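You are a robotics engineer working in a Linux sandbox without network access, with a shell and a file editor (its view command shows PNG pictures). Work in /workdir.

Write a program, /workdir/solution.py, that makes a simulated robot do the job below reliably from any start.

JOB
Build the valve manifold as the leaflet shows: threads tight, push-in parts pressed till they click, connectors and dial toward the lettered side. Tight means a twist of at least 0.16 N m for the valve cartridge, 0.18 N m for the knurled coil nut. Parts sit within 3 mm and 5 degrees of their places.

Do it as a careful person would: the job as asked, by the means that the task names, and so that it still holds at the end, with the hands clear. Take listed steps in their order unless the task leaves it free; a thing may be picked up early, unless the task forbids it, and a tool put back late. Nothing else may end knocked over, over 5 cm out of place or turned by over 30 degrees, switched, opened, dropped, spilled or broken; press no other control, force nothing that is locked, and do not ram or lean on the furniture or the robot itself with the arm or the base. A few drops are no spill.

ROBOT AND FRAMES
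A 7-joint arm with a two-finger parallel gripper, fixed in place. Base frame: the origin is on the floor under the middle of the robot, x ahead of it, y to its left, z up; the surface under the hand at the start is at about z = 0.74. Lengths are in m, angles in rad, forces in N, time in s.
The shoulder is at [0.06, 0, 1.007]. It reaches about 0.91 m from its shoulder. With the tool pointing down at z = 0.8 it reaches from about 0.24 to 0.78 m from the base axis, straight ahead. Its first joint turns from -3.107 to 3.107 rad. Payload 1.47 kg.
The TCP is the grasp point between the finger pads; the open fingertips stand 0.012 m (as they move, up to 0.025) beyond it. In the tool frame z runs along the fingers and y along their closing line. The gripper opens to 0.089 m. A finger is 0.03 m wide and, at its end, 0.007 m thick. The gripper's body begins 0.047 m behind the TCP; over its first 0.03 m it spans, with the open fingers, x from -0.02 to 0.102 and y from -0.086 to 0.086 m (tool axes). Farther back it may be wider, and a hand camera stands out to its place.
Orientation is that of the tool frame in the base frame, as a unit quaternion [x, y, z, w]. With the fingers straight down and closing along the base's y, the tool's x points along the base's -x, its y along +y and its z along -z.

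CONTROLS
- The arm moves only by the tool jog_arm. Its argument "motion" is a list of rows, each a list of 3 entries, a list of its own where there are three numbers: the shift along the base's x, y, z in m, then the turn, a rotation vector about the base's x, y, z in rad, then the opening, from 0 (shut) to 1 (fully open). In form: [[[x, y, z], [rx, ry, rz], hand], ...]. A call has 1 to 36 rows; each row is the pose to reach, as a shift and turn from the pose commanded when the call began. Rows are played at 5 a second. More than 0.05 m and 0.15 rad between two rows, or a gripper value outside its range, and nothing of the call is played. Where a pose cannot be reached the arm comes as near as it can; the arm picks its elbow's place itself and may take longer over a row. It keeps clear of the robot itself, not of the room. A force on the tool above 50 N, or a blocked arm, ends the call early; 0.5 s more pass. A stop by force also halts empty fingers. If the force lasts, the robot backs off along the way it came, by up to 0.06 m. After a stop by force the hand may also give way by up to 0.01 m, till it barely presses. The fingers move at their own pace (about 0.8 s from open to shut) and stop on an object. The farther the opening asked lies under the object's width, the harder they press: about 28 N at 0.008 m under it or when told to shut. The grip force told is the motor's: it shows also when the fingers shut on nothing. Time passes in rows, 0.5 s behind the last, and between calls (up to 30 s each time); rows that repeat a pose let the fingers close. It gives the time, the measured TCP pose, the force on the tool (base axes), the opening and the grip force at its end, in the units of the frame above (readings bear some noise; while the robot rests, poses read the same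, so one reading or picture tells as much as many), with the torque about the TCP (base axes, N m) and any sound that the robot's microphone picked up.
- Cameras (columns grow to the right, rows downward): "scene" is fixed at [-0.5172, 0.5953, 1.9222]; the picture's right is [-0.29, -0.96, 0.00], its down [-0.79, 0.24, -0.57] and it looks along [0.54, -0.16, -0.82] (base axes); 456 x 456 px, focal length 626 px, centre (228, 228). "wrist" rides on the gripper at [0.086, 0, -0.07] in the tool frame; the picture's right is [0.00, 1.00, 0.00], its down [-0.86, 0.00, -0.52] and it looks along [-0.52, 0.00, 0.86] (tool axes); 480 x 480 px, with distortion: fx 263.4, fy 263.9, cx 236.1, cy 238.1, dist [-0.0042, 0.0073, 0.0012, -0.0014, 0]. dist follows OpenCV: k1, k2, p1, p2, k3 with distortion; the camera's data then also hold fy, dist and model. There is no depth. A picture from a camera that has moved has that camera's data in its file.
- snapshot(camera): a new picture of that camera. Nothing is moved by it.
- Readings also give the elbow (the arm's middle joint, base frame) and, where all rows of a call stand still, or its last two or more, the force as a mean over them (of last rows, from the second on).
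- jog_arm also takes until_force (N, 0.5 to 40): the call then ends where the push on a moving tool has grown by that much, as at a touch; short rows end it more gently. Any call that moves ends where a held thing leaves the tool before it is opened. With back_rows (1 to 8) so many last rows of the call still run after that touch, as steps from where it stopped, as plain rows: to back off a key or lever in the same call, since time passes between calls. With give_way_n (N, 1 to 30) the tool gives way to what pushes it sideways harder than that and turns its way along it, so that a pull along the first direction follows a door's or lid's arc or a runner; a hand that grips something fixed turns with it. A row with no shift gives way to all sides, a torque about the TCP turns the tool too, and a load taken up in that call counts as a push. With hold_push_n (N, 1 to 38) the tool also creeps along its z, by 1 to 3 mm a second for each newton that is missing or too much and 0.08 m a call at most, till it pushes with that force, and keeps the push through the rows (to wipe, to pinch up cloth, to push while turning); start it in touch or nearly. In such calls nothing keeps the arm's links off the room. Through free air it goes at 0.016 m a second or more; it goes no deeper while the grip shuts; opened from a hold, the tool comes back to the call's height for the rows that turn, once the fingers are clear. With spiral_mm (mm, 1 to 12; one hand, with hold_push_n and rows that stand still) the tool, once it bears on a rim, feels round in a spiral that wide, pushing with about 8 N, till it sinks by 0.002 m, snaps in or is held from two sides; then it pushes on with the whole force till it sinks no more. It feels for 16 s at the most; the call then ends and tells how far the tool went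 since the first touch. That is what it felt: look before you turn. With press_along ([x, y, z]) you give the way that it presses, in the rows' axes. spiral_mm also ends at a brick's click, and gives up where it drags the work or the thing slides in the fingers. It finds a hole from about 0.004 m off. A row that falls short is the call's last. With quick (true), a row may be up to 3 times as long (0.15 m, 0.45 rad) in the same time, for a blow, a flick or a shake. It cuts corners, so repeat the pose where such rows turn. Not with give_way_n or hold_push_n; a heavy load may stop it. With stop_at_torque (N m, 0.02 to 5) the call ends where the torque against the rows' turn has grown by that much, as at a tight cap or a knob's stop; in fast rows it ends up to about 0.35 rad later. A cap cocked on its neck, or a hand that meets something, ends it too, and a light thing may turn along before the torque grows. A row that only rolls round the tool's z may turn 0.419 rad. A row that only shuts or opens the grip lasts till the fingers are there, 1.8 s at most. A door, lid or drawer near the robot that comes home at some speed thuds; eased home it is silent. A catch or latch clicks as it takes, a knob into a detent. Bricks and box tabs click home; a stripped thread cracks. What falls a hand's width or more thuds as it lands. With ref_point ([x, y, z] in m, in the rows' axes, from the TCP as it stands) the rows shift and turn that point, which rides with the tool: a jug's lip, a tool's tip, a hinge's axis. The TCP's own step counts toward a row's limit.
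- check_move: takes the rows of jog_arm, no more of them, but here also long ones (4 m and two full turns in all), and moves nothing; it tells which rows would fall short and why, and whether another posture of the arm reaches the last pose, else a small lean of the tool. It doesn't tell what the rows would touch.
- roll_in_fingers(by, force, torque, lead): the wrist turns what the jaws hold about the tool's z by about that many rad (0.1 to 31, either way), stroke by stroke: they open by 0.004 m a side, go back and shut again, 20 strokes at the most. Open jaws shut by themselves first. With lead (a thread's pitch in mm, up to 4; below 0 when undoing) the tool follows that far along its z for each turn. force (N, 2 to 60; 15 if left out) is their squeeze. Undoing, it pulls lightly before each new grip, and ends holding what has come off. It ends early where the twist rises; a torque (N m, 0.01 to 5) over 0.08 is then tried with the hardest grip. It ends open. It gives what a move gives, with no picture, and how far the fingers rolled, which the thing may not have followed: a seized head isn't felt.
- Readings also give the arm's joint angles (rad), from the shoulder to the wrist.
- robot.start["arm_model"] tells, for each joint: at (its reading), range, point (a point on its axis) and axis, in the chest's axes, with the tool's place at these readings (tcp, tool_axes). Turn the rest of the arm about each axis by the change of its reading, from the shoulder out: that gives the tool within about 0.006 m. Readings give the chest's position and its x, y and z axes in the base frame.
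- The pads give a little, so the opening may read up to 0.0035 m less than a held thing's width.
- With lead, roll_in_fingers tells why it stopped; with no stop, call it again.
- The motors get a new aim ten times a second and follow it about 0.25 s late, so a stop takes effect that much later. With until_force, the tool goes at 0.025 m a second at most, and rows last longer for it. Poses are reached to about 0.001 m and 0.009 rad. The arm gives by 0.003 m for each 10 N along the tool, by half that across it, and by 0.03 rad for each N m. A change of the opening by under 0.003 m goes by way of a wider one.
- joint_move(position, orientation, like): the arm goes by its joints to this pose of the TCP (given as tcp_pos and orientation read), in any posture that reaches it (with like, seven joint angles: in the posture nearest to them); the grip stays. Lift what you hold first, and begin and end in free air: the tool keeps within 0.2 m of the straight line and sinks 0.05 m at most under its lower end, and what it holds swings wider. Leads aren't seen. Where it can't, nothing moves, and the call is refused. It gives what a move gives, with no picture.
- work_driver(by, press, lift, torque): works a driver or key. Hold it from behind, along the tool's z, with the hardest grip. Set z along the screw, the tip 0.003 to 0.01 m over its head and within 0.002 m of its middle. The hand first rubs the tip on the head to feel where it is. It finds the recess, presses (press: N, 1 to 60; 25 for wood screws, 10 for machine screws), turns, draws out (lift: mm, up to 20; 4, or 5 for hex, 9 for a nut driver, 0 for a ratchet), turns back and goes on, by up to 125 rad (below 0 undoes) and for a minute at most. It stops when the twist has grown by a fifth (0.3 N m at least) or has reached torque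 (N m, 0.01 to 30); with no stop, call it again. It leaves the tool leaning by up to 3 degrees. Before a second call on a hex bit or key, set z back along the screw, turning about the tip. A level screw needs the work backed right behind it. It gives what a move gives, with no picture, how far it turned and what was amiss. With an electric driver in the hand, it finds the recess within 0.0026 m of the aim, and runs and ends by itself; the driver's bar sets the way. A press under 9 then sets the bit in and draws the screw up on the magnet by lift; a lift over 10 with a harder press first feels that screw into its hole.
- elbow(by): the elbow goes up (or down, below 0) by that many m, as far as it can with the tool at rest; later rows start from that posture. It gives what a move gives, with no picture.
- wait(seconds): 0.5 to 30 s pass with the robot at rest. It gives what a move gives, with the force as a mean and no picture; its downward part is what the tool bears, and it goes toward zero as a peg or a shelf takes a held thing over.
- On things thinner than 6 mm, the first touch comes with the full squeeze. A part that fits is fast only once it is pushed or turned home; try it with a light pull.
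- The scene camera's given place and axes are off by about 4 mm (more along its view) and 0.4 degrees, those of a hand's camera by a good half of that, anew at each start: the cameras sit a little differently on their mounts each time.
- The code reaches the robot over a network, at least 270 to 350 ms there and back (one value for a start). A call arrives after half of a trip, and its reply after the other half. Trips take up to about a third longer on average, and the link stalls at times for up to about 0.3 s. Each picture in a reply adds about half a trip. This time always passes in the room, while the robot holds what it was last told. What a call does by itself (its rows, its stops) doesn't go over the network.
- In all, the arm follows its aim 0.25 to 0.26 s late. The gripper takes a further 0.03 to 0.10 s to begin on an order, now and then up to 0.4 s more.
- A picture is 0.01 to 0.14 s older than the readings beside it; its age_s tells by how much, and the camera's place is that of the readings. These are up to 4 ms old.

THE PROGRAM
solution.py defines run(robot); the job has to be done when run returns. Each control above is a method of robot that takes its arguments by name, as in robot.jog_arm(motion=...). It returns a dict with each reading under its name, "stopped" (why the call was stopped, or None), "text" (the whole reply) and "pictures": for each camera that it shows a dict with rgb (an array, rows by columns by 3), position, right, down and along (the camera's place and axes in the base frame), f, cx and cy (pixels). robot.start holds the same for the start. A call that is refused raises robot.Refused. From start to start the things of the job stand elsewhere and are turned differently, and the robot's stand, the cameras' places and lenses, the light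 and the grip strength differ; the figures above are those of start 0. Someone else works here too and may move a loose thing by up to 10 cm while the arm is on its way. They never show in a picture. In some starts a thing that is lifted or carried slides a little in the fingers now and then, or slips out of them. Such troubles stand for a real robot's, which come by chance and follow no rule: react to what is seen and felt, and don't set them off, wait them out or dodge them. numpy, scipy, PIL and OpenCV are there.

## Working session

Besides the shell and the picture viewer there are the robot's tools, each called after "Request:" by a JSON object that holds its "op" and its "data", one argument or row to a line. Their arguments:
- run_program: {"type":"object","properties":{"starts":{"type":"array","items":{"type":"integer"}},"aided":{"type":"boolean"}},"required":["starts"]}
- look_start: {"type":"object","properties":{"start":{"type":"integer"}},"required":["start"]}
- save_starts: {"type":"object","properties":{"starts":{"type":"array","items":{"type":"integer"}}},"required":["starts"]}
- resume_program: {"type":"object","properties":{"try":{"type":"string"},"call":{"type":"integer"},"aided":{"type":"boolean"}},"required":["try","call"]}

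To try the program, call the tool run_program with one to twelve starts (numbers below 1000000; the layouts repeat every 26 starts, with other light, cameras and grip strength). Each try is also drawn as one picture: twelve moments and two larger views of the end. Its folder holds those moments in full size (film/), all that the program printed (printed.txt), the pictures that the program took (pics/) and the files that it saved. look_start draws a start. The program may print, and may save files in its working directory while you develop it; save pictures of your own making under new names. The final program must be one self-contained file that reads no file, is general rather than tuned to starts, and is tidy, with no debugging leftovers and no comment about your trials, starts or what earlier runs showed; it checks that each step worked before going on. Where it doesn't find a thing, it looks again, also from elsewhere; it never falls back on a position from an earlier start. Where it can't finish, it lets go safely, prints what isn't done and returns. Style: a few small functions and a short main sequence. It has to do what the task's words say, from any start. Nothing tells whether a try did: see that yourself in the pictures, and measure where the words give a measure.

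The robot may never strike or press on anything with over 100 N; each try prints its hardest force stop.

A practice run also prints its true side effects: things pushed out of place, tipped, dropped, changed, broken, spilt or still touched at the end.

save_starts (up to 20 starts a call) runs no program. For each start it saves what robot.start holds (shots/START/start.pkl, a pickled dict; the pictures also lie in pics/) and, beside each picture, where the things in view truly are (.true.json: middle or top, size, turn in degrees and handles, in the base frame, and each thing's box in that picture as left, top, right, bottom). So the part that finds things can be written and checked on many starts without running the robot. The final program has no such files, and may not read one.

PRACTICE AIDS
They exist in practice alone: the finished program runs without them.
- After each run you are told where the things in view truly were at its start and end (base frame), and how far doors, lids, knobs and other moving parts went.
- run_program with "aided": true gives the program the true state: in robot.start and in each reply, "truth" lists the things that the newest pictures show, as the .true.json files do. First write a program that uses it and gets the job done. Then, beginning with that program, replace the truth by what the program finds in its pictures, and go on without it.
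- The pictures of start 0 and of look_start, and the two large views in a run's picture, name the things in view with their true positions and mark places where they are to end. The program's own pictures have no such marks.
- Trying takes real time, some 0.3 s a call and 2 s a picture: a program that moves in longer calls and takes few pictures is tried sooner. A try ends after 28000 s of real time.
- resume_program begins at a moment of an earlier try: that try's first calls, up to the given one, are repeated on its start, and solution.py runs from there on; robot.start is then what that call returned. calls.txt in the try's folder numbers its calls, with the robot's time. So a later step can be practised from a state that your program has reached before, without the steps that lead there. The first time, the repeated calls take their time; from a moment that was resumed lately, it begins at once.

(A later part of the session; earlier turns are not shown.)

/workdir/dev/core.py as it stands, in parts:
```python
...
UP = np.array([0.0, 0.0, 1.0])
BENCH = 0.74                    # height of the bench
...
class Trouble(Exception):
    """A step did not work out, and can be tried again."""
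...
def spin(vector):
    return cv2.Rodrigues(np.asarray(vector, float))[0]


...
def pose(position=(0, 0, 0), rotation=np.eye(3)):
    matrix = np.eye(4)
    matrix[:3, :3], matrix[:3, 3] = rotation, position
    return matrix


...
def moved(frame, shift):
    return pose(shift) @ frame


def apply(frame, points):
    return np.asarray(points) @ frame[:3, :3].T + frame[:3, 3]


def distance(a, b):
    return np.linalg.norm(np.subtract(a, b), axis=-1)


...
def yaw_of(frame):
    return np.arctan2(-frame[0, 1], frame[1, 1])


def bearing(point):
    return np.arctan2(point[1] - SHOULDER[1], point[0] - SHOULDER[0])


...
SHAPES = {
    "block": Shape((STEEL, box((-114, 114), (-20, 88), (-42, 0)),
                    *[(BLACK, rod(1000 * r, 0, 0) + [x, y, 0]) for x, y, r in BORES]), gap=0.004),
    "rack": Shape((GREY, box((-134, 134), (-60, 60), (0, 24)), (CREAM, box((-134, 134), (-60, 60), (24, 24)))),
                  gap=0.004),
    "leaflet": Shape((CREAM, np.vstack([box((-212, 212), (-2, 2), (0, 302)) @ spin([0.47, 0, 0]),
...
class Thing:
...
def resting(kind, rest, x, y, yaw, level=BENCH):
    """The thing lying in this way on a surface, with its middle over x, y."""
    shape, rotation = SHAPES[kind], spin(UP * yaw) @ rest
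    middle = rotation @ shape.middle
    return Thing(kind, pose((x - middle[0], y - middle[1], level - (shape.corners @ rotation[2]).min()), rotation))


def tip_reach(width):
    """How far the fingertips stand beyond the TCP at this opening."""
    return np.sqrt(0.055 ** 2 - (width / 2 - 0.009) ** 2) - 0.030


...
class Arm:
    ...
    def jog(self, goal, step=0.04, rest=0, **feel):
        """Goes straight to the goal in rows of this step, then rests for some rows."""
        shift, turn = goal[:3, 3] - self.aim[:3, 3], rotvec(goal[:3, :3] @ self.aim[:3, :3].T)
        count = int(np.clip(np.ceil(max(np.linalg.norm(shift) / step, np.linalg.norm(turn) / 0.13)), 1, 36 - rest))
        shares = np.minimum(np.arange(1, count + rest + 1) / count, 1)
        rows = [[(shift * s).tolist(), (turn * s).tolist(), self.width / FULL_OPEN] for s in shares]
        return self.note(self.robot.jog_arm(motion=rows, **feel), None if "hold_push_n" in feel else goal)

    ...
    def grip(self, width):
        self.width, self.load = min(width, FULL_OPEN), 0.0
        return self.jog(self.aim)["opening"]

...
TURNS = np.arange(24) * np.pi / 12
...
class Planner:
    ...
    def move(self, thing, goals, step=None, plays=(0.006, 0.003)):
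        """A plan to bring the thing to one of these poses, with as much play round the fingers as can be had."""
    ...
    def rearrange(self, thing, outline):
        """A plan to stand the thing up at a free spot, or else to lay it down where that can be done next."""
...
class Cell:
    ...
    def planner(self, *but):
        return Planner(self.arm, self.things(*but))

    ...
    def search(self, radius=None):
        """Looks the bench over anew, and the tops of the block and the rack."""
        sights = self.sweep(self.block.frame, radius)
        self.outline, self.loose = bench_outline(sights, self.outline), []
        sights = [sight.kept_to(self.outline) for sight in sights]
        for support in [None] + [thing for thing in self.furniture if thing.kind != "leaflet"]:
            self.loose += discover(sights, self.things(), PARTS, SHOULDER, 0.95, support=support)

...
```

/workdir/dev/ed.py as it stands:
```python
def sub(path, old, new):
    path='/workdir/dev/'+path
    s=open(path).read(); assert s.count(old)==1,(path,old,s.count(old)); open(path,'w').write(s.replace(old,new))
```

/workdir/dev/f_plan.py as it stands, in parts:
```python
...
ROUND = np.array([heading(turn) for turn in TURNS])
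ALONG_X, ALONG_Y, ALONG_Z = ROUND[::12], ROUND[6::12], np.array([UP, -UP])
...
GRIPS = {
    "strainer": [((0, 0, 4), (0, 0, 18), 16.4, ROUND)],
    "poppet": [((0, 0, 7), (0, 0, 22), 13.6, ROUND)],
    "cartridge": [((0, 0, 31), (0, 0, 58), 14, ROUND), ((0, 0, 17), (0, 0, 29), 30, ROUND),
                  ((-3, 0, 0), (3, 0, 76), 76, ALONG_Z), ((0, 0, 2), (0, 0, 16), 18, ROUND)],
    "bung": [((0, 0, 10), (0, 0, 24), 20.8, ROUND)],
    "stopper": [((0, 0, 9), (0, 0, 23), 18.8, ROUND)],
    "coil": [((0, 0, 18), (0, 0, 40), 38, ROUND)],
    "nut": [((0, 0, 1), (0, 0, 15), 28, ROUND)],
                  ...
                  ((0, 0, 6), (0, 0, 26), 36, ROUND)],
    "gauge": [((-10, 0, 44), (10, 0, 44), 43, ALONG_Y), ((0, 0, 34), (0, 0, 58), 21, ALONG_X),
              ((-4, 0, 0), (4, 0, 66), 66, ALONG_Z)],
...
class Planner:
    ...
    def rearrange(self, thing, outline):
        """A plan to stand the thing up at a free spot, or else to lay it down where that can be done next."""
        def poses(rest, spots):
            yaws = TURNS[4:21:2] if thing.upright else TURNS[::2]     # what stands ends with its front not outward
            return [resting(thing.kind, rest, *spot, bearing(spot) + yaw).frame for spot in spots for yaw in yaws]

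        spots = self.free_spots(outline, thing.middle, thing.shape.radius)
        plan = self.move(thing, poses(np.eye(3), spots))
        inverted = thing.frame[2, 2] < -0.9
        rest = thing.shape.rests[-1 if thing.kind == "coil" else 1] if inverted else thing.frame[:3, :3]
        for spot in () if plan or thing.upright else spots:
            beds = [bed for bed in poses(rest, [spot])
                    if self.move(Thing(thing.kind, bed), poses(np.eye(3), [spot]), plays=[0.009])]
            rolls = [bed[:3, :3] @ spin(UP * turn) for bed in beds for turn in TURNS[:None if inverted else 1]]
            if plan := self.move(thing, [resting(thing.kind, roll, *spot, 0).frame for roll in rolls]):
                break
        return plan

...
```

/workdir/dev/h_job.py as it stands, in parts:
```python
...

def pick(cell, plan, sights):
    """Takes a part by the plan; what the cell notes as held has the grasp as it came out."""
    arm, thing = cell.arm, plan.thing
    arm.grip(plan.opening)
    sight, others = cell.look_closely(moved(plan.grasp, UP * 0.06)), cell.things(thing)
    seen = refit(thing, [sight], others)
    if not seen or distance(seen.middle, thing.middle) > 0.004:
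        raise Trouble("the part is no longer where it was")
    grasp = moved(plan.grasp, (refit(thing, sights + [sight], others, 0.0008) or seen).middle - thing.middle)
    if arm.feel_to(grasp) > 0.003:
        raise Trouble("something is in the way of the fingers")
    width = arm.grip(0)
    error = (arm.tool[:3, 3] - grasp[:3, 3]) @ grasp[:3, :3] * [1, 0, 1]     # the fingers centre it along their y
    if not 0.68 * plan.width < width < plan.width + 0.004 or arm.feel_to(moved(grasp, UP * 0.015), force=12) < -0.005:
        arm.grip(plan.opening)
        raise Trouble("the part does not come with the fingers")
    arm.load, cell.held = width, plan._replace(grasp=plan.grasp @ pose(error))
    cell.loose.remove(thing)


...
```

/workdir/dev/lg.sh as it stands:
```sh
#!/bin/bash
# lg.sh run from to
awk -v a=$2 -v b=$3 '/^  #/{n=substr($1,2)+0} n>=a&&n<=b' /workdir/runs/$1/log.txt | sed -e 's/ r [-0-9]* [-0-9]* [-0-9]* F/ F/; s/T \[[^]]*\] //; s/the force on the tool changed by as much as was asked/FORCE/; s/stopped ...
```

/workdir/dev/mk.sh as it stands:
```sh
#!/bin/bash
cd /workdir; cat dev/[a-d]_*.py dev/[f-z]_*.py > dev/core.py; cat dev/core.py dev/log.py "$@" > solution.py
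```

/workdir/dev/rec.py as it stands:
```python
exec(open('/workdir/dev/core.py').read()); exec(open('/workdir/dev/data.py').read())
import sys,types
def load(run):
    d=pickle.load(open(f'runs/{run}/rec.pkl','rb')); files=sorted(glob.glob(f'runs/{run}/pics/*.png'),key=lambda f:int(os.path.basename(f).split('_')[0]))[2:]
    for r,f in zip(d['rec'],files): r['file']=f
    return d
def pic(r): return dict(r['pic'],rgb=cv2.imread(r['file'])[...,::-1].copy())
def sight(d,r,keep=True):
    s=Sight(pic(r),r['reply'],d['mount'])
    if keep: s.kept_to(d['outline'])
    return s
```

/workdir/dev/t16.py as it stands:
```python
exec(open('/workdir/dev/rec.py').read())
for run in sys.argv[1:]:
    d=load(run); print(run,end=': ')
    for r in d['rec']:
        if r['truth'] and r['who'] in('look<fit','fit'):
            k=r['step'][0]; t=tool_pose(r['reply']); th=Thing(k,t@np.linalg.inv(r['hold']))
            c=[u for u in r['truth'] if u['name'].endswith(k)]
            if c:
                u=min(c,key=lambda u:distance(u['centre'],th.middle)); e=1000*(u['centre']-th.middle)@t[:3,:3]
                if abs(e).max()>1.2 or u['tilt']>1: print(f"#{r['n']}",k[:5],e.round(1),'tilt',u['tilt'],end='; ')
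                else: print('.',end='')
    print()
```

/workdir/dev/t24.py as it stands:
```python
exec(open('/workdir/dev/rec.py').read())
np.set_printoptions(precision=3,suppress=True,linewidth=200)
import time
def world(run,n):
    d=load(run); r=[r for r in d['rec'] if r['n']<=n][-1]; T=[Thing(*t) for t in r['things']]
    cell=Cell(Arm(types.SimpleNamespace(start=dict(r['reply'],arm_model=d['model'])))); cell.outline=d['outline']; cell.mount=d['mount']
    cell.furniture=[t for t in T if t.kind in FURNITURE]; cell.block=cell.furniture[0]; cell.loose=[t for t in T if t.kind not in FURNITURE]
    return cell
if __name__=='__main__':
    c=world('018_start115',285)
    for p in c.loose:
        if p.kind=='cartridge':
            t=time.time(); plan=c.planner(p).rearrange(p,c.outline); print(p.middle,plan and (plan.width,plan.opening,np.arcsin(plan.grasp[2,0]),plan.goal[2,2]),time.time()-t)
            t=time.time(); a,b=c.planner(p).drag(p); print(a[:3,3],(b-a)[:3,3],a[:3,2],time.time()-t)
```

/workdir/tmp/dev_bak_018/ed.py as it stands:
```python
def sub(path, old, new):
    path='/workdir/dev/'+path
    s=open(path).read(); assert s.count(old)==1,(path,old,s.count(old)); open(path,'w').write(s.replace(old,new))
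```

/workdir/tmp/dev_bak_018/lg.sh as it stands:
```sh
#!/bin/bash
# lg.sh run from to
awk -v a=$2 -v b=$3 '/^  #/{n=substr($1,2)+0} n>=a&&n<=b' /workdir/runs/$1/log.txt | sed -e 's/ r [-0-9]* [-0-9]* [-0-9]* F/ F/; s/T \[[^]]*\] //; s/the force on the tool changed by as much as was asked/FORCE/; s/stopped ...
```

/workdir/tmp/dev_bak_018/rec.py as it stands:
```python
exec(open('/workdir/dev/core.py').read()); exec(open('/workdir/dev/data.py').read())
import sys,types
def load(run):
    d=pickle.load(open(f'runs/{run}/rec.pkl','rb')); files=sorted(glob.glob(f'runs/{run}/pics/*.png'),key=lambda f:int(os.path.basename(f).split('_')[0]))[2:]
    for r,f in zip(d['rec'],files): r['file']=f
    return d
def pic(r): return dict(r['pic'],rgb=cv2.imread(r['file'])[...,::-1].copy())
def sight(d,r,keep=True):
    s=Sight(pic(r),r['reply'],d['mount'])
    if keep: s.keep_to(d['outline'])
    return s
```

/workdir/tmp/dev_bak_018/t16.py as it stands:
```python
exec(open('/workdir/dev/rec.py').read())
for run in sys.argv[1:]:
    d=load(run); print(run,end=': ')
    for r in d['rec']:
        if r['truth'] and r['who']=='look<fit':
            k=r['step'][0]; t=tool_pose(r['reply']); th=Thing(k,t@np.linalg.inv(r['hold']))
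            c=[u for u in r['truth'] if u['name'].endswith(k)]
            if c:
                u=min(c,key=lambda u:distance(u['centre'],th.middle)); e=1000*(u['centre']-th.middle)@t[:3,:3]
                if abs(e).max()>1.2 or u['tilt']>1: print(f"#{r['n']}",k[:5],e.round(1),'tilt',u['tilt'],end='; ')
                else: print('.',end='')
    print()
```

```bash
cd /workdir; python - <<'E'
import cv2,glob,numpy as np,json
# pick the wrist pictures with the most leaflet-like texture among the early exploratory runs
best=[]
for f in glob.glob('runs/00[4-7]_start0/pics/*wrist*.png'):
    im=cv2.imread(f); g=im.mean(2); w=(im.min(2)>130).mean(); e=(np.abs(cv2.Laplacian(g,cv2.CV_64F))>25).mean()
    best.append((w*e,f))
best.sort(reverse=True); print(best[:8])
ims=[cv2.resize(cv2.imread(f),None,fx=1.6,fy=1.6,interpolation=cv2.INTER_CUBIC) for _,f in best[:4]]
cv2.imwrite('tmp/b.png',np.vstack([np.hstack(ims[:2]),np.hstack(ims[2:])]))
E
```

```text
[(np.float64(0.0530373132776331), 'runs/004_start0/pics/007_wrist.png'), (np.float64(0.036435929701063366), 'runs/004_start0/pics/005_wrist.png'), (np.float64(0.02888208612512659), 'runs/004_start0/pics/002_wrist.png'), (np.float64(0.025470286880304786), 'runs/004_start0/pics/010_wrist.png'), (np.float64(0.025421333312988282), 'runs/004_start0/pics/015_wrist.png'), (np.float64(0.018176723904079862), 'runs/004_start0/pics/013_wrist.png'), (np.float64(0.014860111792293596), 'runs/004_start0/pics/017_wrist.png'), (np.float64(0.014275939941406251), 'runs/007_start0/pics/020_wrist.png')]
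```

View /workdir/tmp/b.png

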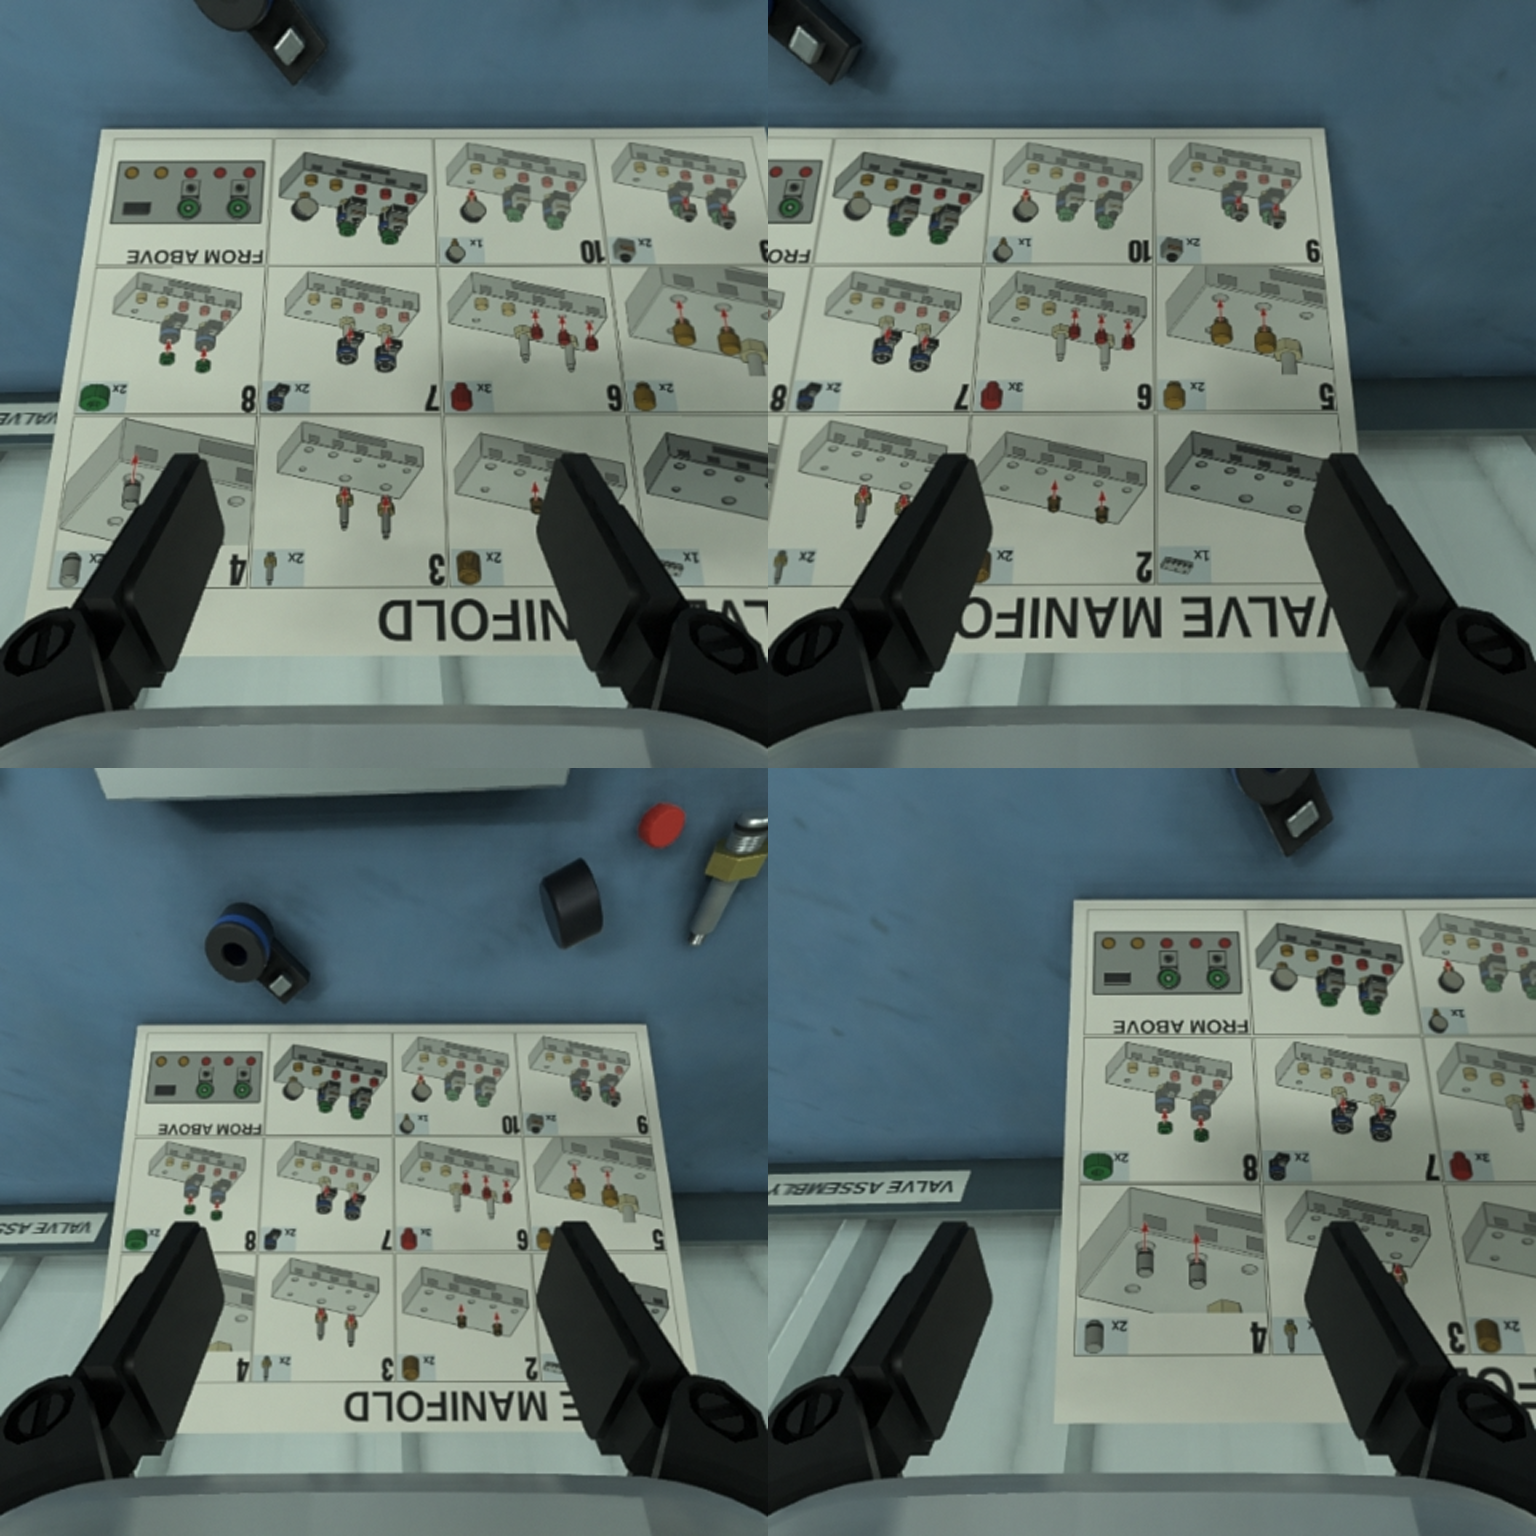

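```bash
cd /workdir; python - <<'E'
import re,glob,collections
D=collections.defaultdict(list)
for f in glob.glob('runs/02[0356]*/log.txt'):
    cur=None; n=0
    for l in open(f):
        m=re.match(r'PICK (\w+)\(.*?tilt (\d+)\) width ([\d.]+)',l)
        if m: cur=(m[1],int(m[2])>20,round(float(m[3])*1000,1)); n=0
        elif cur and 'grip<pick' in l:
            n+=1
            if n==2: D[cur].append(round(1000*float(re.search(r' w ([\d.]+)',l)[1]),1)); cur=None
for k,v in sorted(D.items()): v=sorted(v); print(k,len(v),v[:3],v[len(v)//2],v[-4:])
E
python dev/t16.py 026_start140 026_start141 026_start142 026_start143 026_start144 026_start145; dev/lg.sh 026_start143 392 445 170 | grep -v "travel\|picture"
```

```text
('bung', False, 20.8) 86 [0.0, 0.0, 0.0] 20.8 [21.0, 21.0, 21.1, 21.1]
('bung', True, 20.8) 1 [21.2] 21.2 [21.2]
('cartridge', False, 14.0) 50 [13.3, 13.4, 13.5] 13.9 [14.2, 14.2, 14.3, 14.4]
('cartridge', False, 30.0) 2 [26.0, 26.0] 26.0 [26.0, 26.0]
('cartridge', True, 30.0) 3 [29.9, 30.0, 30.1] 30.0 [29.9, 30.0, 30.1]
('cartridge', True, 76.0) 1 [76.4] 76.4 [76.4]
('coil', False, 38.0) 24 [36.5, 36.9, 37.7] 38.0 [38.1, 38.2, 38.2, 38.4]
('connector', False, 26.0) 25 [0.1, 25.7, 25.7] 25.9 [26.2, 26.2, 26.2, 26.5]
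('connector', False, 36.0) 2 [34.9, 35.1] 35.1 [34.9, 35.1]
('gauge', False, 43.0) 15 [41.4, 41.7, 41.8] 42.0 [42.1, 42.1, 42.3, 44.7]
('gauge', True, 43.0) 6 [41.8, 41.8, 41.9] 41.9 [41.9, 41.9, 42.0, 42.0]
('nut', False, 28.0) 23 [26.9, 27.0, 27.1] 27.7 [28.0, 28.0, 28.1, 28.3]
('poppet', False, 13.6) 41 [0.1, 13.0, 13.0] 13.6 [13.8, 13.8, 13.8, 13.8]
('poppet', True, 13.6) 2 [13.4, 13.5] 13.5 [13.4, 13.5]
('stopper', False, 18.8) 36 [18.6, 18.6, 18.6] 18.8 [19.0, 19.1, 19.2, 19.3]
('stopper', True, 18.8) 6 [18.1, 18.7, 18.8] 18.8 [18.8, 18.8, 19.0, 21.3]
('strainer', False, 16.4) 42 [0.0, 15.5, 15.5] 16.5 [16.9, 16.9, 17.0, 17.0]
026_start140: ...#198 cartr [-1.9  0.5 14.3] tilt 0; .....#442 stopp [ 170.5 -107.6   83.5] tilt 0; .#500 stopp [-0.7 -0.   1.8] tilt 0; #527 coil [-0.3 -0.3  1. ] tilt 3; #554 coil [0.6 0.  1.7] tilt 5; ....
026_start141: .....#289 poppe [0.8 0.6 1.2] tilt 1; ...#430 stopp [ 12.1 -44.1  48.3] tilt 0; ..#562 coil [0.7 0.1 0. ] tilt 3; ....
026_start142: ..#127 cartr [-0.7 -0.4  1.8] tilt 1; .....#415 stopp [ -41.8 -229.5   81.1] tilt 0; .......#755 conne [ 0.6 -0.4  1.8] tilt 0; 
026_start143: ........#327 stopp [119.8 -48.3  80.7] tilt 90; ........
026_start144: .........#399 stopp [ -2.1 -47.9  49.3] tilt 0; #455 stopp [ 0.5 -0.6 -0.6] tilt 2; ......
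026_start145: ..........#444 stopp [  0.6 -45.7  49.7] tilt 0; ......
INSPECT stopper(0.6057 0.2512 0.749 yaw -11 tilt 90) 2 -> stopper(0.6057 0.2516 0.749 yaw -13 tilt 90) true [0.606, 0.252, 0.75] yaw 80.0 tilt 90 err -0.3 -0.4
PICK stopper(0.6057 0.2516 0.749 yaw -13 tilt 90) width 0.0188 play 0.006 lean 0.00 to stopper(0.5000 -0.2200 0.749 yaw -39 tilt 90)
  #397  867.7 grip<pick<make_ready [0.6057, 0.251, 0.8588] e -0.0 -0.2 -0.6 F [0.23, -0.43, -0.04] w 0.0333 0.0  
  #403  877.8 feel_to<pick<make_ready [0.6101, 0.2501, 0.7686] e 0.2 -0.1 0.2 F [-0.2, 1.0, 0.5] w 0.0333 0.1  
  #404  879.1 grip<pick<make_ready [0.6102, 0.2501, 0.7688] e 0.3 -0.1 0.4 F [-0.03, 0.07, -0.25] w 0.0188 20.5  
  #405  880.7 feel_to<pick<make_ready [0.6092, 0.2502, 0.7844] e -0.7 -0.0 1.0 F [0.2, 0.4, 0.0] w 0.0188 20.7  
PUT stopper(0.5000 -0.2200 0.749 yaw -39 tilt 90)
  #410  892.0 feel_to<put_down<make_ready [0.5035, -0.2221, 0.7689] e -0.2 1.0 1.1 F [0.2, -0.1, -0.5] w 0.0188 20.6  
  #411  893.5 grip<put_down<make_ready [0.5035, -0.2222, 0.7691] e -0.2 0.9 1.3 F [0.03, -0.29, -0.2] w 0.0334 0.0  
  #412  895.3 go<rise<put_down [0.5036, -0.2227, 0.8269] e -0.1 0.4 -0.9 F [0.0, -0.2, 0.2] w 0.0334 0.0  
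INSPECT stopper(0.5000 -0.2200 0.749 yaw -39 tilt 90) 2 -> stopper(0.5018 -0.2216 0.752 yaw 51 tilt 180) true [0.5, -0.22, 0.749] yaw 51.0 tilt 90 err 1.8 -1.6
DRAG stopper(0.5018 -0.2216 0.752 yaw 51 tilt 180)
  #424  945.0 grip<drag<make_ready [0.5037, -0.2217, 0.8383] e 1.9 0.1 1.0 F [-0.18, -0.09, 0.08] w 0.0001 17.0  
  #425  948.0 feel_to<drag<make_ready [0.5006, -0.2218, 0.7838] e -1.2 -0.0 0.5 F [-0.1, 0.4, 0.0] w 0.0001 17.7  
  #426  951.0 drag<make_ready<fetch [0.5204, -0.1876, 0.7752] e 0.0 0.0 0.0 F [-0.5, -0.1, -0.2] w 0.0001 17.1  
  #427  952.9 go<rise<drag [0.5208, -0.1879, 0.826] e 0.4 -0.3 0.8 F [-0.2, -0.1, 0.0] w 0.0001 17.0  
INSPECT stopper(0.5018 -0.2216 0.752 yaw 51 tilt 180) 2 -> stopper(0.5042 -0.2155 0.749 yaw -36 tilt 90) true [0.505, -0.215, 0.75] yaw 53.0 tilt 90 err -0.8 -0.5
PICK stopper(0.5042 -0.2155 0.749 yaw -36 tilt 90) width 0.0188 play 0.006 lean -0.44 to stopper(0.5000 -0.2200 0.751 yaw -27 tilt 0)
  #436  968.0 grip<pick<make_ready [0.5009, -0.2211, 0.8623] e -0.9 0.5 0.8 F [-0.08, -0.3, 0.12] w 0.0339 0.0  
  #441  977.1 feel_to<pick<make_ready [0.5155, -0.2237, 0.7726] e -0.3 0.2 1.9 F [-0.4, 0.1, -0.2] w 0.0339 0.0  
  #442  978.5 grip<pick<make_ready [0.5156, -0.2237, 0.7728] e -0.2 0.2 2.1 F [-0.03, -0.03, 0.22] w 0.0188 20.6  
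  #443  980.1 feel_to<pick<make_ready [0.5164, -0.2245, 0.7862] e 0.6 -0.6 0.5 F [-0.5, -0.6, 0.2] w 0.0188 21.0  
PUT stopper(0.5000 -0.2200 0.751 yaw -27 tilt 0)
```

```bash
cd /workdir; cat > dev/t28.py <<'E'
__name__='x'; exec(open('/workdir/dev/t24.py').read())
c=world('026_start143',420)
base=[t for t in c.loose if distance(t.middle,[.5,-.22,.75])>.03]
for kind in ('stopper','bung','poppet','strainer','connector'):
  for xy in ((.5018,-.2216),(.62,-.28),(.4,.4)):
    c.loose=[t for t in base if distance(t.middle[:2],xy)>.07]
    p=resting(kind,SHAPES[kind].rests[-1],*xy,.9); c.loose.append(p)
    t=time.time(); plan=c.planner(p).rearrange(p,c.outline)
    print(kind,xy,p.frame[2,2],plan and (plan.width,round(plan.opening,3),round(np.arcsin(plan.grasp[2,0]),2),round(plan.goal[2,2],2)),round(time.time()-t,1))
E
python dev/t28.py; cat dev/t12.py
```

```text
stopper (0.5018, -0.2216) -1.0 None 15.1
stopper (0.62, -0.28) -1.0 None 12.4
stopper (0.4, 0.4) -1.0 None 17.9
bung (0.5018, -0.2216) -1.0 None 15.3
bung (0.62, -0.28) -1.0 None 13.6
bung (0.4, 0.4) -1.0 None 17.8
poppet (0.5018, -0.2216) -1.0 None 14.4
poppet (0.62, -0.28) -1.0 None 11.4
poppet (0.4, 0.4) -1.0 None 15.8
strainer (0.5018, -0.2216) -1.0 None 9.2
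strainer (0.62, -0.28) -1.0 None 8.5
strainer (0.4, 0.4) -1.0 None 8.0
connector (0.5018, -0.2216) -1.0 (0.026, 0.041, np.float64(-0.44), np.float64(0.0)) 2.1
connector (0.62, -0.28) -1.0 (0.026, 0.041, np.float64(-0.44), np.float64(0.0)) 1.8
connector (0.4, 0.4) -1.0 (0.026, 0.041, np.float64(-0.44), np.float64(0.0)) 2.1
exec(open('/workdir/dev/core.py').read()); exec(open('/workdir/dev/data.py').read())
import sys,time,types
cv2.setNumThreads(1)
sets=pickle.load(open('tmp/sets.pkl','rb'))
for k in map(int,sys.argv[1:]):
    f,d,block,mount=sets[k]
    cache=f'tmp/world{k}.pkl'
    scene=View(d['start']['pictures']['scene'])
    blue = scene.on_plane(np.argwhere(bench_pixels(log_shades(scene.rgb)))[:, ::-1], BENCH)
    print(f[-16:-9],'bearing',round(bearing(blue[distance(blue, SHOULDER) < 0.85].mean(0)),2),round(bearing(apply(block,(0,.03,0))),2),'r',round(reach_of(apply(block,(0,.03,0))),2))
    if not os.path.exists(cache):
        S=[Sight(r['pictures']['wrist'],a,mount) for tag,r,a in d['views'] if tag in('survey','cal')]
        block,mount,e=calibrate(S,block); o=bench_outline(S[3:],np.zeros((0,3)))
        for s in S: s.kept_to(o)
        W=[Thing('block',block)]; W+=discover(S,W,('rack','leaflet'),SHOULDER,1,.006); t=time.time()
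        F=discover(S,W,PARTS,SHOULDER,.9); print('  %.0fs e %.2f'%(time.time()-t,e),compare(F,all_truth(d)))
        pickle.dump((o,[(t.kind,t.frame) for t in W],[(t.kind,t.frame) for t in F]),open(cache,'wb'))
    o,W,F=pickle.load(open(cache,'rb'))
    cell=Cell(Arm(types.SimpleNamespace(start=d['start']))); cell.outline=o
    cell.furniture=[Thing(*t) for t in W]; cell.block=cell.furniture[0]; cell.loose=[Thing(*t) for t in F]
    out=[]
    for step in STEPS:
        for bore in step.bores:
            x,y,_=BORES[bore]; seats=[cell.block.frame @ flat_pose(x, y + step.aside, step.seat, yaw) for yaw in step.yaws]
            parts=[t for t in cell.loose if t.kind==step.kind]
            if not parts: out.append('NO '+step.kind); continue
            part=min(parts, key=lambda part: distance(part.middle, cell.block.middle) + (not part.upright)); t=time.time()
            walls = np.vstack([other.skin() for other in cell.furniture if other.kind != 'leaflet']); dx, dy, _ = part.middle - walls[distance(walls, part.middle).argmin()]
            looks=[cell.planner().look_pose(part.middle,np.arctan2(dy,dx)+turn) is not None for turn in (-.8,.8)]
            if not all(looks): out.append(f'looks {step.kind} {looks} r={reach_of(part.middle):.2f}')
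            for i in range(5):
                plan=part.upright and cell.planner(part).move(part,seats,step)
                if plan: break
                plan=cell.planner(part).rearrange(part,o)
                if not plan:
                    out.append(f'STUCK {step.kind} r={reach_of(part.middle):.2f} up={part.upright}')
                    for th in sorted(cell.loose,key=lambda x:distance(x.middle,part.middle))[1:3]:
                        if plan:=cell.planner(th).rearrange(th,o): out.append(f'moved {th.kind}'); cell.loose.remove(th); cell.loose.append(Thing(th.kind,plan.goal)); break
                    else: break
                    continue
                out.append(f'[{step.kind} up={part.upright} r={reach_of(part.middle):.2f} w={plan.width:.3f} lean {np.arcsin(plan.grasp[2,0]):.2f} play {(plan.opening-plan.width-.003)/2:.3f}]')
                cell.loose.remove(part); part=Thing(part.kind,plan.goal); cell.loose.append(part)
            cell.loose.remove(part)
            if plan and plan.opening-plan.width<.012: out.append(f'tight {step.kind}')
            if step.finish is not drop_in: cell.fitted.append(Thing(step.kind,seats[0]))
            if time.time()-t>8: out.append(f'slow {step.kind} {time.time()-t:.0f}')
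    print('  ',*out,flush=True)
```

```bash
cd /workdir; python - <<'E'
exec(open('/workdir/dev/ed.py').read())
sub('f_plan.py','''    "strainer": [((0, 0, 4), (0, 0, 18), 16.4, ROUND)],
    "poppet": [((0, 0, 7), (0, 0, 22), 13.6, ROUND)],
''','''    "strainer": [((0, 0, 4), (0, 0, 18), 16.4, ROUND), ((0, 0, 0), (0, 0, 9), 16.4, ROUND)],
    "poppet": [((0, 0, 7), (0, 0, 22), 13.6, ROUND), ((0, 0, 3), (0, 0, 12), 13.6, ROUND)],
''')
sub('f_plan.py','''    "bung": [((0, 0, 10), (0, 0, 24), 20.8, ROUND)],
    "stopper": [((0, 0, 9), (0, 0, 23), 18.8, ROUND)],
''','''    "bung": [((0, 0, 10), (0, 0, 24), 20.8, ROUND), ((0, 0, 0), (0, 0, 9), 15.5, ROUND)],
    "stopper": [((0, 0, 9), (0, 0, 23), 18.8, ROUND), ((0, 0, 0), (0, 0, 9), 12.5, ROUND)],
''')
sub('f_plan.py','((-10, 0, 44), (10, 0, 44), 43, ALONG_Y)','((-10, 0, 44), (10, 0, 44), 42, ALONG_Y)')
sub('h_job.py','''def pick(cell, plan, sights):
''','''def close_on(arm, plan):
    """Shuts the fingers on a part; one that wedges askew reads too wide, and is gripped anew with the hand turned."""
    for turn in (0.12, -0.24, 0.12):
        if (width := arm.grip(0)) < plan.width + 0.0014:
            return width
        arm.grip(plan.opening)
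        arm.jog(pose(arm.aim[:3, 3], spin(UP * turn) @ arm.aim[:3, :3]), rest=1)
    raise Trouble("the part does not sit square in the fingers")


def pick(cell, plan, sights):
''')
sub('h_job.py','''    width = arm.grip(0)
    error =''','''    width = close_on(arm, plan)
    error =''')
sub('h_job.py','if not 0.68 * plan.width < width < plan.width + 0.004 or arm','if width < 0.68 * plan.width or arm')
E
dev/mk.sh; python dev/t28.py
```

```text
stopper (0.5018, -0.2216) -1.0 (0.0125, 0.028, np.float64(-0.44), np.float64(0.0)) 3.2
stopper (0.62, -0.28) -1.0 (0.0125, 0.028, np.float64(-0.44), np.float64(0.0)) 3.7
stopper (0.4, 0.4) -1.0 (0.0125, 0.028, np.float64(-0.44), np.float64(0.0)) 3.7
bung (0.5018, -0.2216) -1.0 (0.0155, 0.03, np.float64(-0.44), np.float64(0.0)) 2.7
bung (0.62, -0.28) -1.0 (0.0155, 0.03, np.float64(-0.44), np.float64(0.0)) 3.0
bung (0.4, 0.4) -1.0 (0.0155, 0.03, np.float64(-0.44), np.float64(0.0)) 2.8
poppet (0.5018, -0.2216) -1.0 None 33.5
poppet (0.62, -0.28) -1.0 None 29.7
poppet (0.4, 0.4) -1.0 None 35.4
strainer (0.5018, -0.2216) -1.0 None 17.0
strainer (0.62, -0.28) -1.0 None 17.8
strainer (0.4, 0.4) -1.0 None 17.1
connector (0.5018, -0.2216) -1.0 (0.026, 0.041, np.float64(-0.44), np.float64(0.0)) 2.6
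connector (0.62, -0.28) -1.0 (0.026, 0.041, np.float64(-0.44), np.float64(0.0)) 2.2
connector (0.4, 0.4) -1.0 (0.026, 0.041, np.float64(-0.44), np.float64(0.0)) 2.3
```

```bash
cd /workdir; cat > dev/t29.py <<'E'
__name__='x'; exec(open('/workdir/dev/t24.py').read())
c=world('026_start143',420)
c.loose=[t for t in c.loose if distance(t.middle,[.5,-.22,.75])>.1]
for kind in ('poppet','strainer'):
    P=c.planner(); spot=np.array([.5,-.22])
    def poses(rest,spot): return [resting(kind, rest, *spot, bearing(spot) + yaw).frame for yaw in TURNS[::2]]
    for bed in poses(SHAPES[kind].rests[1],spot):
        up=P.move(Thing(kind,bed),poses(np.eye(3),spot),plays=[.009])
        inv=P.move(Thing(kind,bed),poses(SHAPES[kind].rests[2],spot))
        def d(p): return p and (round(np.arcsin(p.grasp[2,0]),2),(1000*(np.linalg.inv(p.thing.frame)@p.grasp)[:3,3]).round(0))
        print(kind,round(np.degrees(yaw_of(bed))),d(up),d(inv))
E
python dev/t29.py; grep -h "PICK poppet.*tilt 90) w\|PICK strainer.*tilt 90) w" runs/*/log.txt
```

```text
poppet -27 None None
poppet 3 None None
poppet 33 None None
poppet 63 None None
poppet 93 None None
poppet 123 None None
poppet 153 (np.float64(1.05), array([-20.,  -0.,  32.])) None
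poppet -177 None None
poppet -147 (np.float64(1.05), array([-20.,   0.,  32.])) None
poppet -117 (np.float64(1.05), array([-20.,  -0.,  32.])) None
poppet -87 (np.float64(1.05), array([-20.,   0.,  32.])) None
poppet -57 None None
strainer -27 None (np.float64(1.13), array([-18.,  -0., -13.]))
strainer 3 None None
strainer 33 None (np.float64(1.13), array([-18.,  -0., -13.]))
strainer 63 None (np.float64(1.13), array([-18.,   0., -13.]))
strainer 93 None (np.float64(1.13), array([-18.,   0., -13.]))
strainer 123 None None
strainer 153 None None
strainer -177 None None
strainer -147 None None
strainer -117 None None
strainer -87 None None
strainer -57 None None
PICK poppet(0.3852 0.0503 0.747 yaw 26 tilt 90) width 0.0136 play 0.006 lean 0.00 to poppet(0.6000 0.2600 0.747 yaw 112 tilt 90)
PICK poppet(0.3354 0.4530 0.747 yaw -42 tilt 90) width 0.0136 play 0.003 lean 1.05 to poppet(0.4800 0.2800 0.751 yaw -176 tilt 0)
PICK poppet(0.3358 0.4528 0.747 yaw -44 tilt 90) width 0.0136 play 0.006 lean 0.00 to poppet(0.6000 0.2200 0.747 yaw 159 tilt 90)
PICK poppet(0.6009 0.2187 0.747 yaw 155 tilt 90) width 0.0136 play 0.006 lean 1.05 to poppet(0.4800 0.2800 0.751 yaw -176 tilt 0)
```

```bash
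cd /workdir; python - <<'E'
exec(open('/workdir/dev/ed.py').read())
sub('f_plan.py','''                    if self.move(Thing(thing.kind, bed), poses(np.eye(3), [spot]), plays=[0.009])]''','''                    if inverted or self.move(Thing(thing.kind, bed), poses(np.eye(3), [spot]), plays=[0.009])]''')
sub('f_plan.py','((0, 0, 3), (0, 0, 12), 13.6, ROUND)','((0, 0, 0), (0, 0, 10), 13.6, ROUND)')
E
dev/mk.sh; cat > dev/t28.py <<'E'
__name__='x'; exec(open('/workdir/dev/t24.py').read())
c=world('026_start143',420)
base=[t for t in c.loose if distance(t.middle,[.5,-.22,.75])>.03]
if len(sys.argv)>1:
    for k in ('stopper','bung','poppet','strainer'): GRIPS[k]=GRIPS[k][:1]
for kind in ('stopper','bung','poppet','strainer','connector','coil'):
  for xy in ((.5018,-.2216),(.4,.5)):
    c.loose=[t for t in base if distance(t.middle[:2],xy)>.09]
    p=resting(kind,SHAPES[kind].rests[1 if kind=='coil' else -1],*xy,.9); out=[]; t=time.time()
    for i in range(4):
        plan=c.planner().rearrange(p,c.outline)
        out.append(plan and 'w %.1f lean %.2f -> %.0f'%(1000*plan.width,np.arcsin(plan.grasp[2,0]),plan.goal[2,2]))
        if not plan: break
        p=Thing(kind,plan.goal)
        if p.upright: break
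    print(kind,xy,out,round(time.time()-t,1),flush=True)
E
(python dev/t28.py > tmp/o1 &  python dev/t28.py 1 > tmp/o2; wait); cat tmp/o1; echo; cat tmp/o2
```

```text
stopper (0.5018, -0.2216) ['w 12.5 lean -0.44 -> 0', 'w 18.8 lean -0.44 -> 1'] 4.0
stopper (0.4, 0.5) ['w 12.5 lean -0.44 -> 0', 'w 18.8 lean 0.00 -> 0', 'w 18.8 lean -0.44 -> 1'] 4.3
bung (0.5018, -0.2216) ['w 15.5 lean -0.44 -> 0', 'w 20.8 lean -0.44 -> 1'] 2.1
bung (0.4, 0.5) ['w 15.5 lean -0.44 -> 0', 'w 20.8 lean 0.00 -> 0', 'w 20.8 lean -0.44 -> 1'] 4.0
poppet (0.5018, -0.2216) [None] 26.4
poppet (0.4, 0.5) [None] 23.0
strainer (0.5018, -0.2216) ['w 16.4 lean -0.44 -> 0', None] 17.4
strainer (0.4, 0.5) ['w 16.4 lean -0.44 -> 0', None] 19.2
connector (0.5018, -0.2216) ['w 26.0 lean -0.44 -> 0', 'w 26.0 lean -0.44 -> 1'] 1.4
connector (0.4, 0.5) ['w 26.0 lean 0.97 -> 0', 'w 26.0 lean 0.00 -> 0', 'w 26.0 lean -0.44 -> 1'] 2.5
coil (0.5018, -0.2216) [None] 1.5
coil (0.4, 0.5) [None] 1.8

stopper (0.5018, -0.2216) [None] 15.7
stopper (0.4, 0.5) [None] 10.0
bung (0.5018, -0.2216) [None] 11.4
bung (0.4, 0.5) [None] 12.1
poppet (0.5018, -0.2216) [None] 13.8
poppet (0.4, 0.5) [None] 10.6
strainer (0.5018, -0.2216) [None] 10.4
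strainer (0.4, 0.5) [None] 9.7
connector (0.5018, -0.2216) ['w 26.0 lean -0.44 -> 0', 'w 26.0 lean -0.44 -> 1'] 1.5
connector (0.4, 0.5) ['w 26.0 lean 0.97 -> 0', 'w 26.0 lean 0.00 -> 0', 'w 26.0 lean -0.44 -> 1'] 2.9
coil (0.5018, -0.2216) [None] 1.6
coil (0.4, 0.5) [None] 1.6
```

```bash
cd /workdir; cat > dev/t29.py <<'E'
__name__='x'; exec(open('/workdir/dev/t24.py').read())
c=world('026_start143',420)
c.loose=[t for t in c.loose if distance(t.middle,[.5,-.22,.75])>.1]
P=c.planner(); spot=np.array([.5,-.22])
def poses(kind,rest,spot,lift=0): return [resting(kind, rest, *spot, bearing(spot) + yaw,BENCH+lift).frame for yaw in TURNS[::2]]
def d(p):
    if not p: return '-'
    g=np.linalg.inv(p.thing.frame)@p.grasp; tip=apply(g,(0,0,tip_reach(p.width)))
    return '%.2f(%.0f,%.0f)'%(np.arcsin(p.grasp[2,0]),1000*np.hypot(*tip[:2]),1000*tip[2])
for kind in sys.argv[1:]:
  R=SHAPES[kind].rests
  for lift in (0,.002,.003):
    print(kind,lift,'lying->up',*[d(P.move(Thing(kind,bed),poses(kind,np.eye(3),spot,lift),plays=[.009])) for bed in poses(kind,R[1],spot)],flush=True)
    inv=resting(kind,R[2],*spot,0)
    print(kind,lift,'inv->lying',d(P.move(inv,[resting(kind,b[:3,:3]@spin(UP*t),*spot,0,BENCH+lift).frame for b in poses(kind,R[1],spot) for t in TURNS])),flush=True)
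E
(python dev/t29.py strainer > tmp/o1 &  python dev/t29.py poppet > tmp/o2; wait); cat tmp/o1 tmp/o2
```

```text
strainer 0 lying->up - - - - - - - - - - - -
strainer 0 inv->lying -0.44(8,10)
strainer 0.002 lying->up - - - - - - 1.13(8,7) - 1.13(8,7) 1.13(8,7) 1.13(8,7) -
strainer 0.002 inv->lying -0.44(8,10)
strainer 0.003 lying->up - - - - - - 1.05(8,7) - 1.05(8,7) 1.05(8,7) 1.05(8,7) -
strainer 0.003 inv->lying -0.44(4,10)
poppet 0 lying->up - - - - - - 1.05(8,10) - 1.05(8,10) 1.05(8,10) 1.05(8,10) -
poppet 0 inv->lying -
poppet 0.002 lying->up - - - - - - 0.97(7,9) - 0.97(7,9) 0.97(7,9) 0.97(7,9) -
poppet 0.002 inv->lying -0.44(7,12)
poppet 0.003 lying->up - - - - - - 0.97(7,9) - 0.97(7,9) 0.97(7,9) 0.97(7,9) -
poppet 0.003 inv->lying -0.44(6,13)
```

```bash
cd /workdir; python - <<'E'
exec(open('/workdir/dev/ed.py').read())
sub('f_plan.py','''            return [resting(thing.kind, rest, *spot, bearing(spot) + yaw).frame for spot in spots for yaw in yaws]

''','''            return [resting(thing.kind, rest, *spot, bearing(spot) + yaw, level).frame
                    for spot in spots for yaw in yaws]

        # Slanted fingers cannot take the smallest parts quite down to the bench.
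        level = BENCH + 0.0025 * (thing.kind in ("strainer", "poppet") and not thing.upright)
''')
sub('f_plan.py','''resting(thing.kind, roll, *spot, 0).frame''','''resting(thing.kind, roll, *spot, 0, level).frame''')
sub('f_plan.py','''                    if inverted or self.move(Thing(thing.kind, bed), poses''','''                    if inverted or self.move(Thing(thing.kind, moved(bed, UP * (BENCH - level))), poses''')
E
dev/mk.sh; cat > dev/t28.py <<'E'
__name__='x'; exec(open('/workdir/dev/t24.py').read())
c=world('026_start143',420)
base=[t for t in c.loose if distance(t.middle,[.5,-.22,.75])>.03]
rng=np.random.default_rng(0)
for kind in sys.argv[1:]:
 for ri,rest in list(enumerate(SHAPES[kind].rests))[1:]:
  for xy in ((.5018,-.2216),(.4,.5)):
    c.loose=[t for t in base if distance(t.middle[:2],xy)>.1]; c.furniture=[t for t in c.furniture if t.kind!='rack']
    p=resting(kind,rest,*xy,rng.uniform(0,6.3)); out=[]; t=time.time()
    for i in range(5):
        plan=c.planner().rearrange(p,c.outline)
        out.append(plan and 'w %.1f lean %.2f -> %.0f'%(1000*plan.width,np.arcsin(plan.grasp[2,0]),plan.goal[2,2]))
        if not plan: break
        p=Thing(kind,plan.goal); p=resting(kind,p.frame[:3,:3],*p.middle[:2],0)
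        if p.upright: break
    print(kind,ri,xy,out,round(time.time()-t,1),flush=True)
E
(python dev/t28.py strainer poppet nut stopper bung > tmp/o1 &  python dev/t28.py coil cartridge gauge connector > tmp/o2; wait); cat tmp/o1; echo; cat tmp/o2
```

```text
strainer 1 (0.5018, -0.2216) ['w 16.4 lean 1.05 -> 1'] 0.3
strainer 1 (0.4, 0.5) ['w 16.4 lean 0.00 -> 0', 'w 16.4 lean 1.05 -> 1'] 2.1
strainer 2 (0.5018, -0.2216) ['w 16.4 lean -0.44 -> 0', 'w 16.4 lean 0.00 -> 0', 'w 16.4 lean 1.05 -> 1'] 4.2
strainer 2 (0.4, 0.5) ['w 16.4 lean -0.44 -> 0', 'w 16.4 lean 0.00 -> 0', 'w 16.4 lean 1.05 -> 1'] 3.0
poppet 1 (0.5018, -0.2216) ['w 13.6 lean 0.00 -> 0', 'w 13.6 lean 0.97 -> 1'] 1.4
poppet 1 (0.4, 0.5) ['w 13.6 lean 0.97 -> 1'] 0.2
poppet 2 (0.5018, -0.2216) ['w 13.6 lean -0.44 -> 0', 'w 13.6 lean 0.00 -> 0', 'w 13.6 lean 0.97 -> 1'] 3.1
poppet 2 (0.4, 0.5) ['w 13.6 lean -0.44 -> 0', 'w 13.6 lean 0.00 -> 0', 'w 13.6 lean 0.97 -> 1'] 2.4
nut 1 (0.5018, -0.2216) ['w 28.0 lean -0.44 -> 1'] 0.1
nut 1 (0.4, 0.5) ['w 28.0 lean -0.44 -> 1'] 0.2
stopper 1 (0.5018, -0.2216) ['w 18.8 lean -0.44 -> 1'] 0.1
stopper 1 (0.4, 0.5) ['w 18.8 lean 0.00 -> 0', 'w 18.8 lean -0.44 -> 1'] 1.1
stopper 2 (0.5018, -0.2216) ['w 12.5 lean -0.44 -> 0', 'w 18.8 lean -0.44 -> 1'] 2.1
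stopper 2 (0.4, 0.5) ['w 12.5 lean -0.44 -> 0', 'w 18.8 lean 0.00 -> 0', 'w 18.8 lean -0.44 -> 1'] 3.0
bung 1 (0.5018, -0.2216) ['w 20.8 lean -0.44 -> 1'] 0.1
bung 1 (0.4, 0.5) ['w 20.8 lean 0.00 -> 0', 'w 20.8 lean -0.44 -> 1'] 1.0
bung 2 (0.5018, -0.2216) ['w 15.5 lean -0.44 -> 0', 'w 20.8 lean -0.44 -> 1'] 1.7
bung 2 (0.4, 0.5) ['w 15.5 lean -0.44 -> 0', 'w 20.8 lean 0.00 -> 0', 'w 20.8 lean -0.44 -> 1'] 2.3

coil 1 (0.5018, -0.2216) [None] 1.3
coil 1 (0.4, 0.5) [None] 1.3
coil 2 (0.5018, -0.2216) ['w 38.0 lean -0.60 -> 1'] 0.3
coil 2 (0.4, 0.5) [None] 7.5
coil 3 (0.5018, -0.2216) ['w 38.0 lean -0.60 -> 1'] 0.3
coil 3 (0.4, 0.5) ['w 38.0 lean 0.80 -> 1'] 0.1
cartridge 1 (0.5018, -0.2216) ['w 30.0 lean -0.60 -> 1'] 0.2
cartridge 1 (0.4, 0.5) ['w 30.0 lean 1.05 -> 1'] 0.2
gauge 1 (0.5018, -0.2216) ['w 42.0 lean -0.44 -> 1'] 0.1
gauge 1 (0.4, 0.5) ['w 42.0 lean -0.44 -> 1'] 0.2
gauge 2 (0.5018, -0.2216) ['w 42.0 lean -0.44 -> 1'] 0.1
gauge 2 (0.4, 0.5) ['w 42.0 lean 0.00 -> 0', 'w 42.0 lean -0.44 -> 1'] 1.1
gauge 3 (0.5018, -0.2216) ['w 21.0 lean -0.20 -> 1'] 0.2
gauge 3 (0.4, 0.5) ['w 21.0 lean -0.20 -> 1'] 0.2
gauge 4 (0.5018, -0.2216) ['w 21.0 lean -0.20 -> 1'] 0.2
gauge 4 (0.4, 0.5) ['w 21.0 lean -0.20 -> 1'] 0.2
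connector 1 (0.5018, -0.2216) ['w 26.0 lean -0.44 -> 1'] 0.2
connector 1 (0.4, 0.5) ['w 26.0 lean -0.44 -> 1'] 0.2
connector 2 (0.5018, -0.2216) ['w 26.0 lean 1.05 -> 1'] 0.3
connector 2 (0.4, 0.5) ['w 26.0 lean -0.44 -> 1'] 0.2
connector 3 (0.5018, -0.2216) ['w 26.0 lean -0.44 -> 0', 'w 26.0 lean -0.44 -> 1'] 1.6
connector 3 (0.4, 0.5) ['w 26.0 lean -0.44 -> 0', 'w 26.0 lean 0.00 -> 0', 'w 26.0 lean -0.44 -> 1'] 2.4
```

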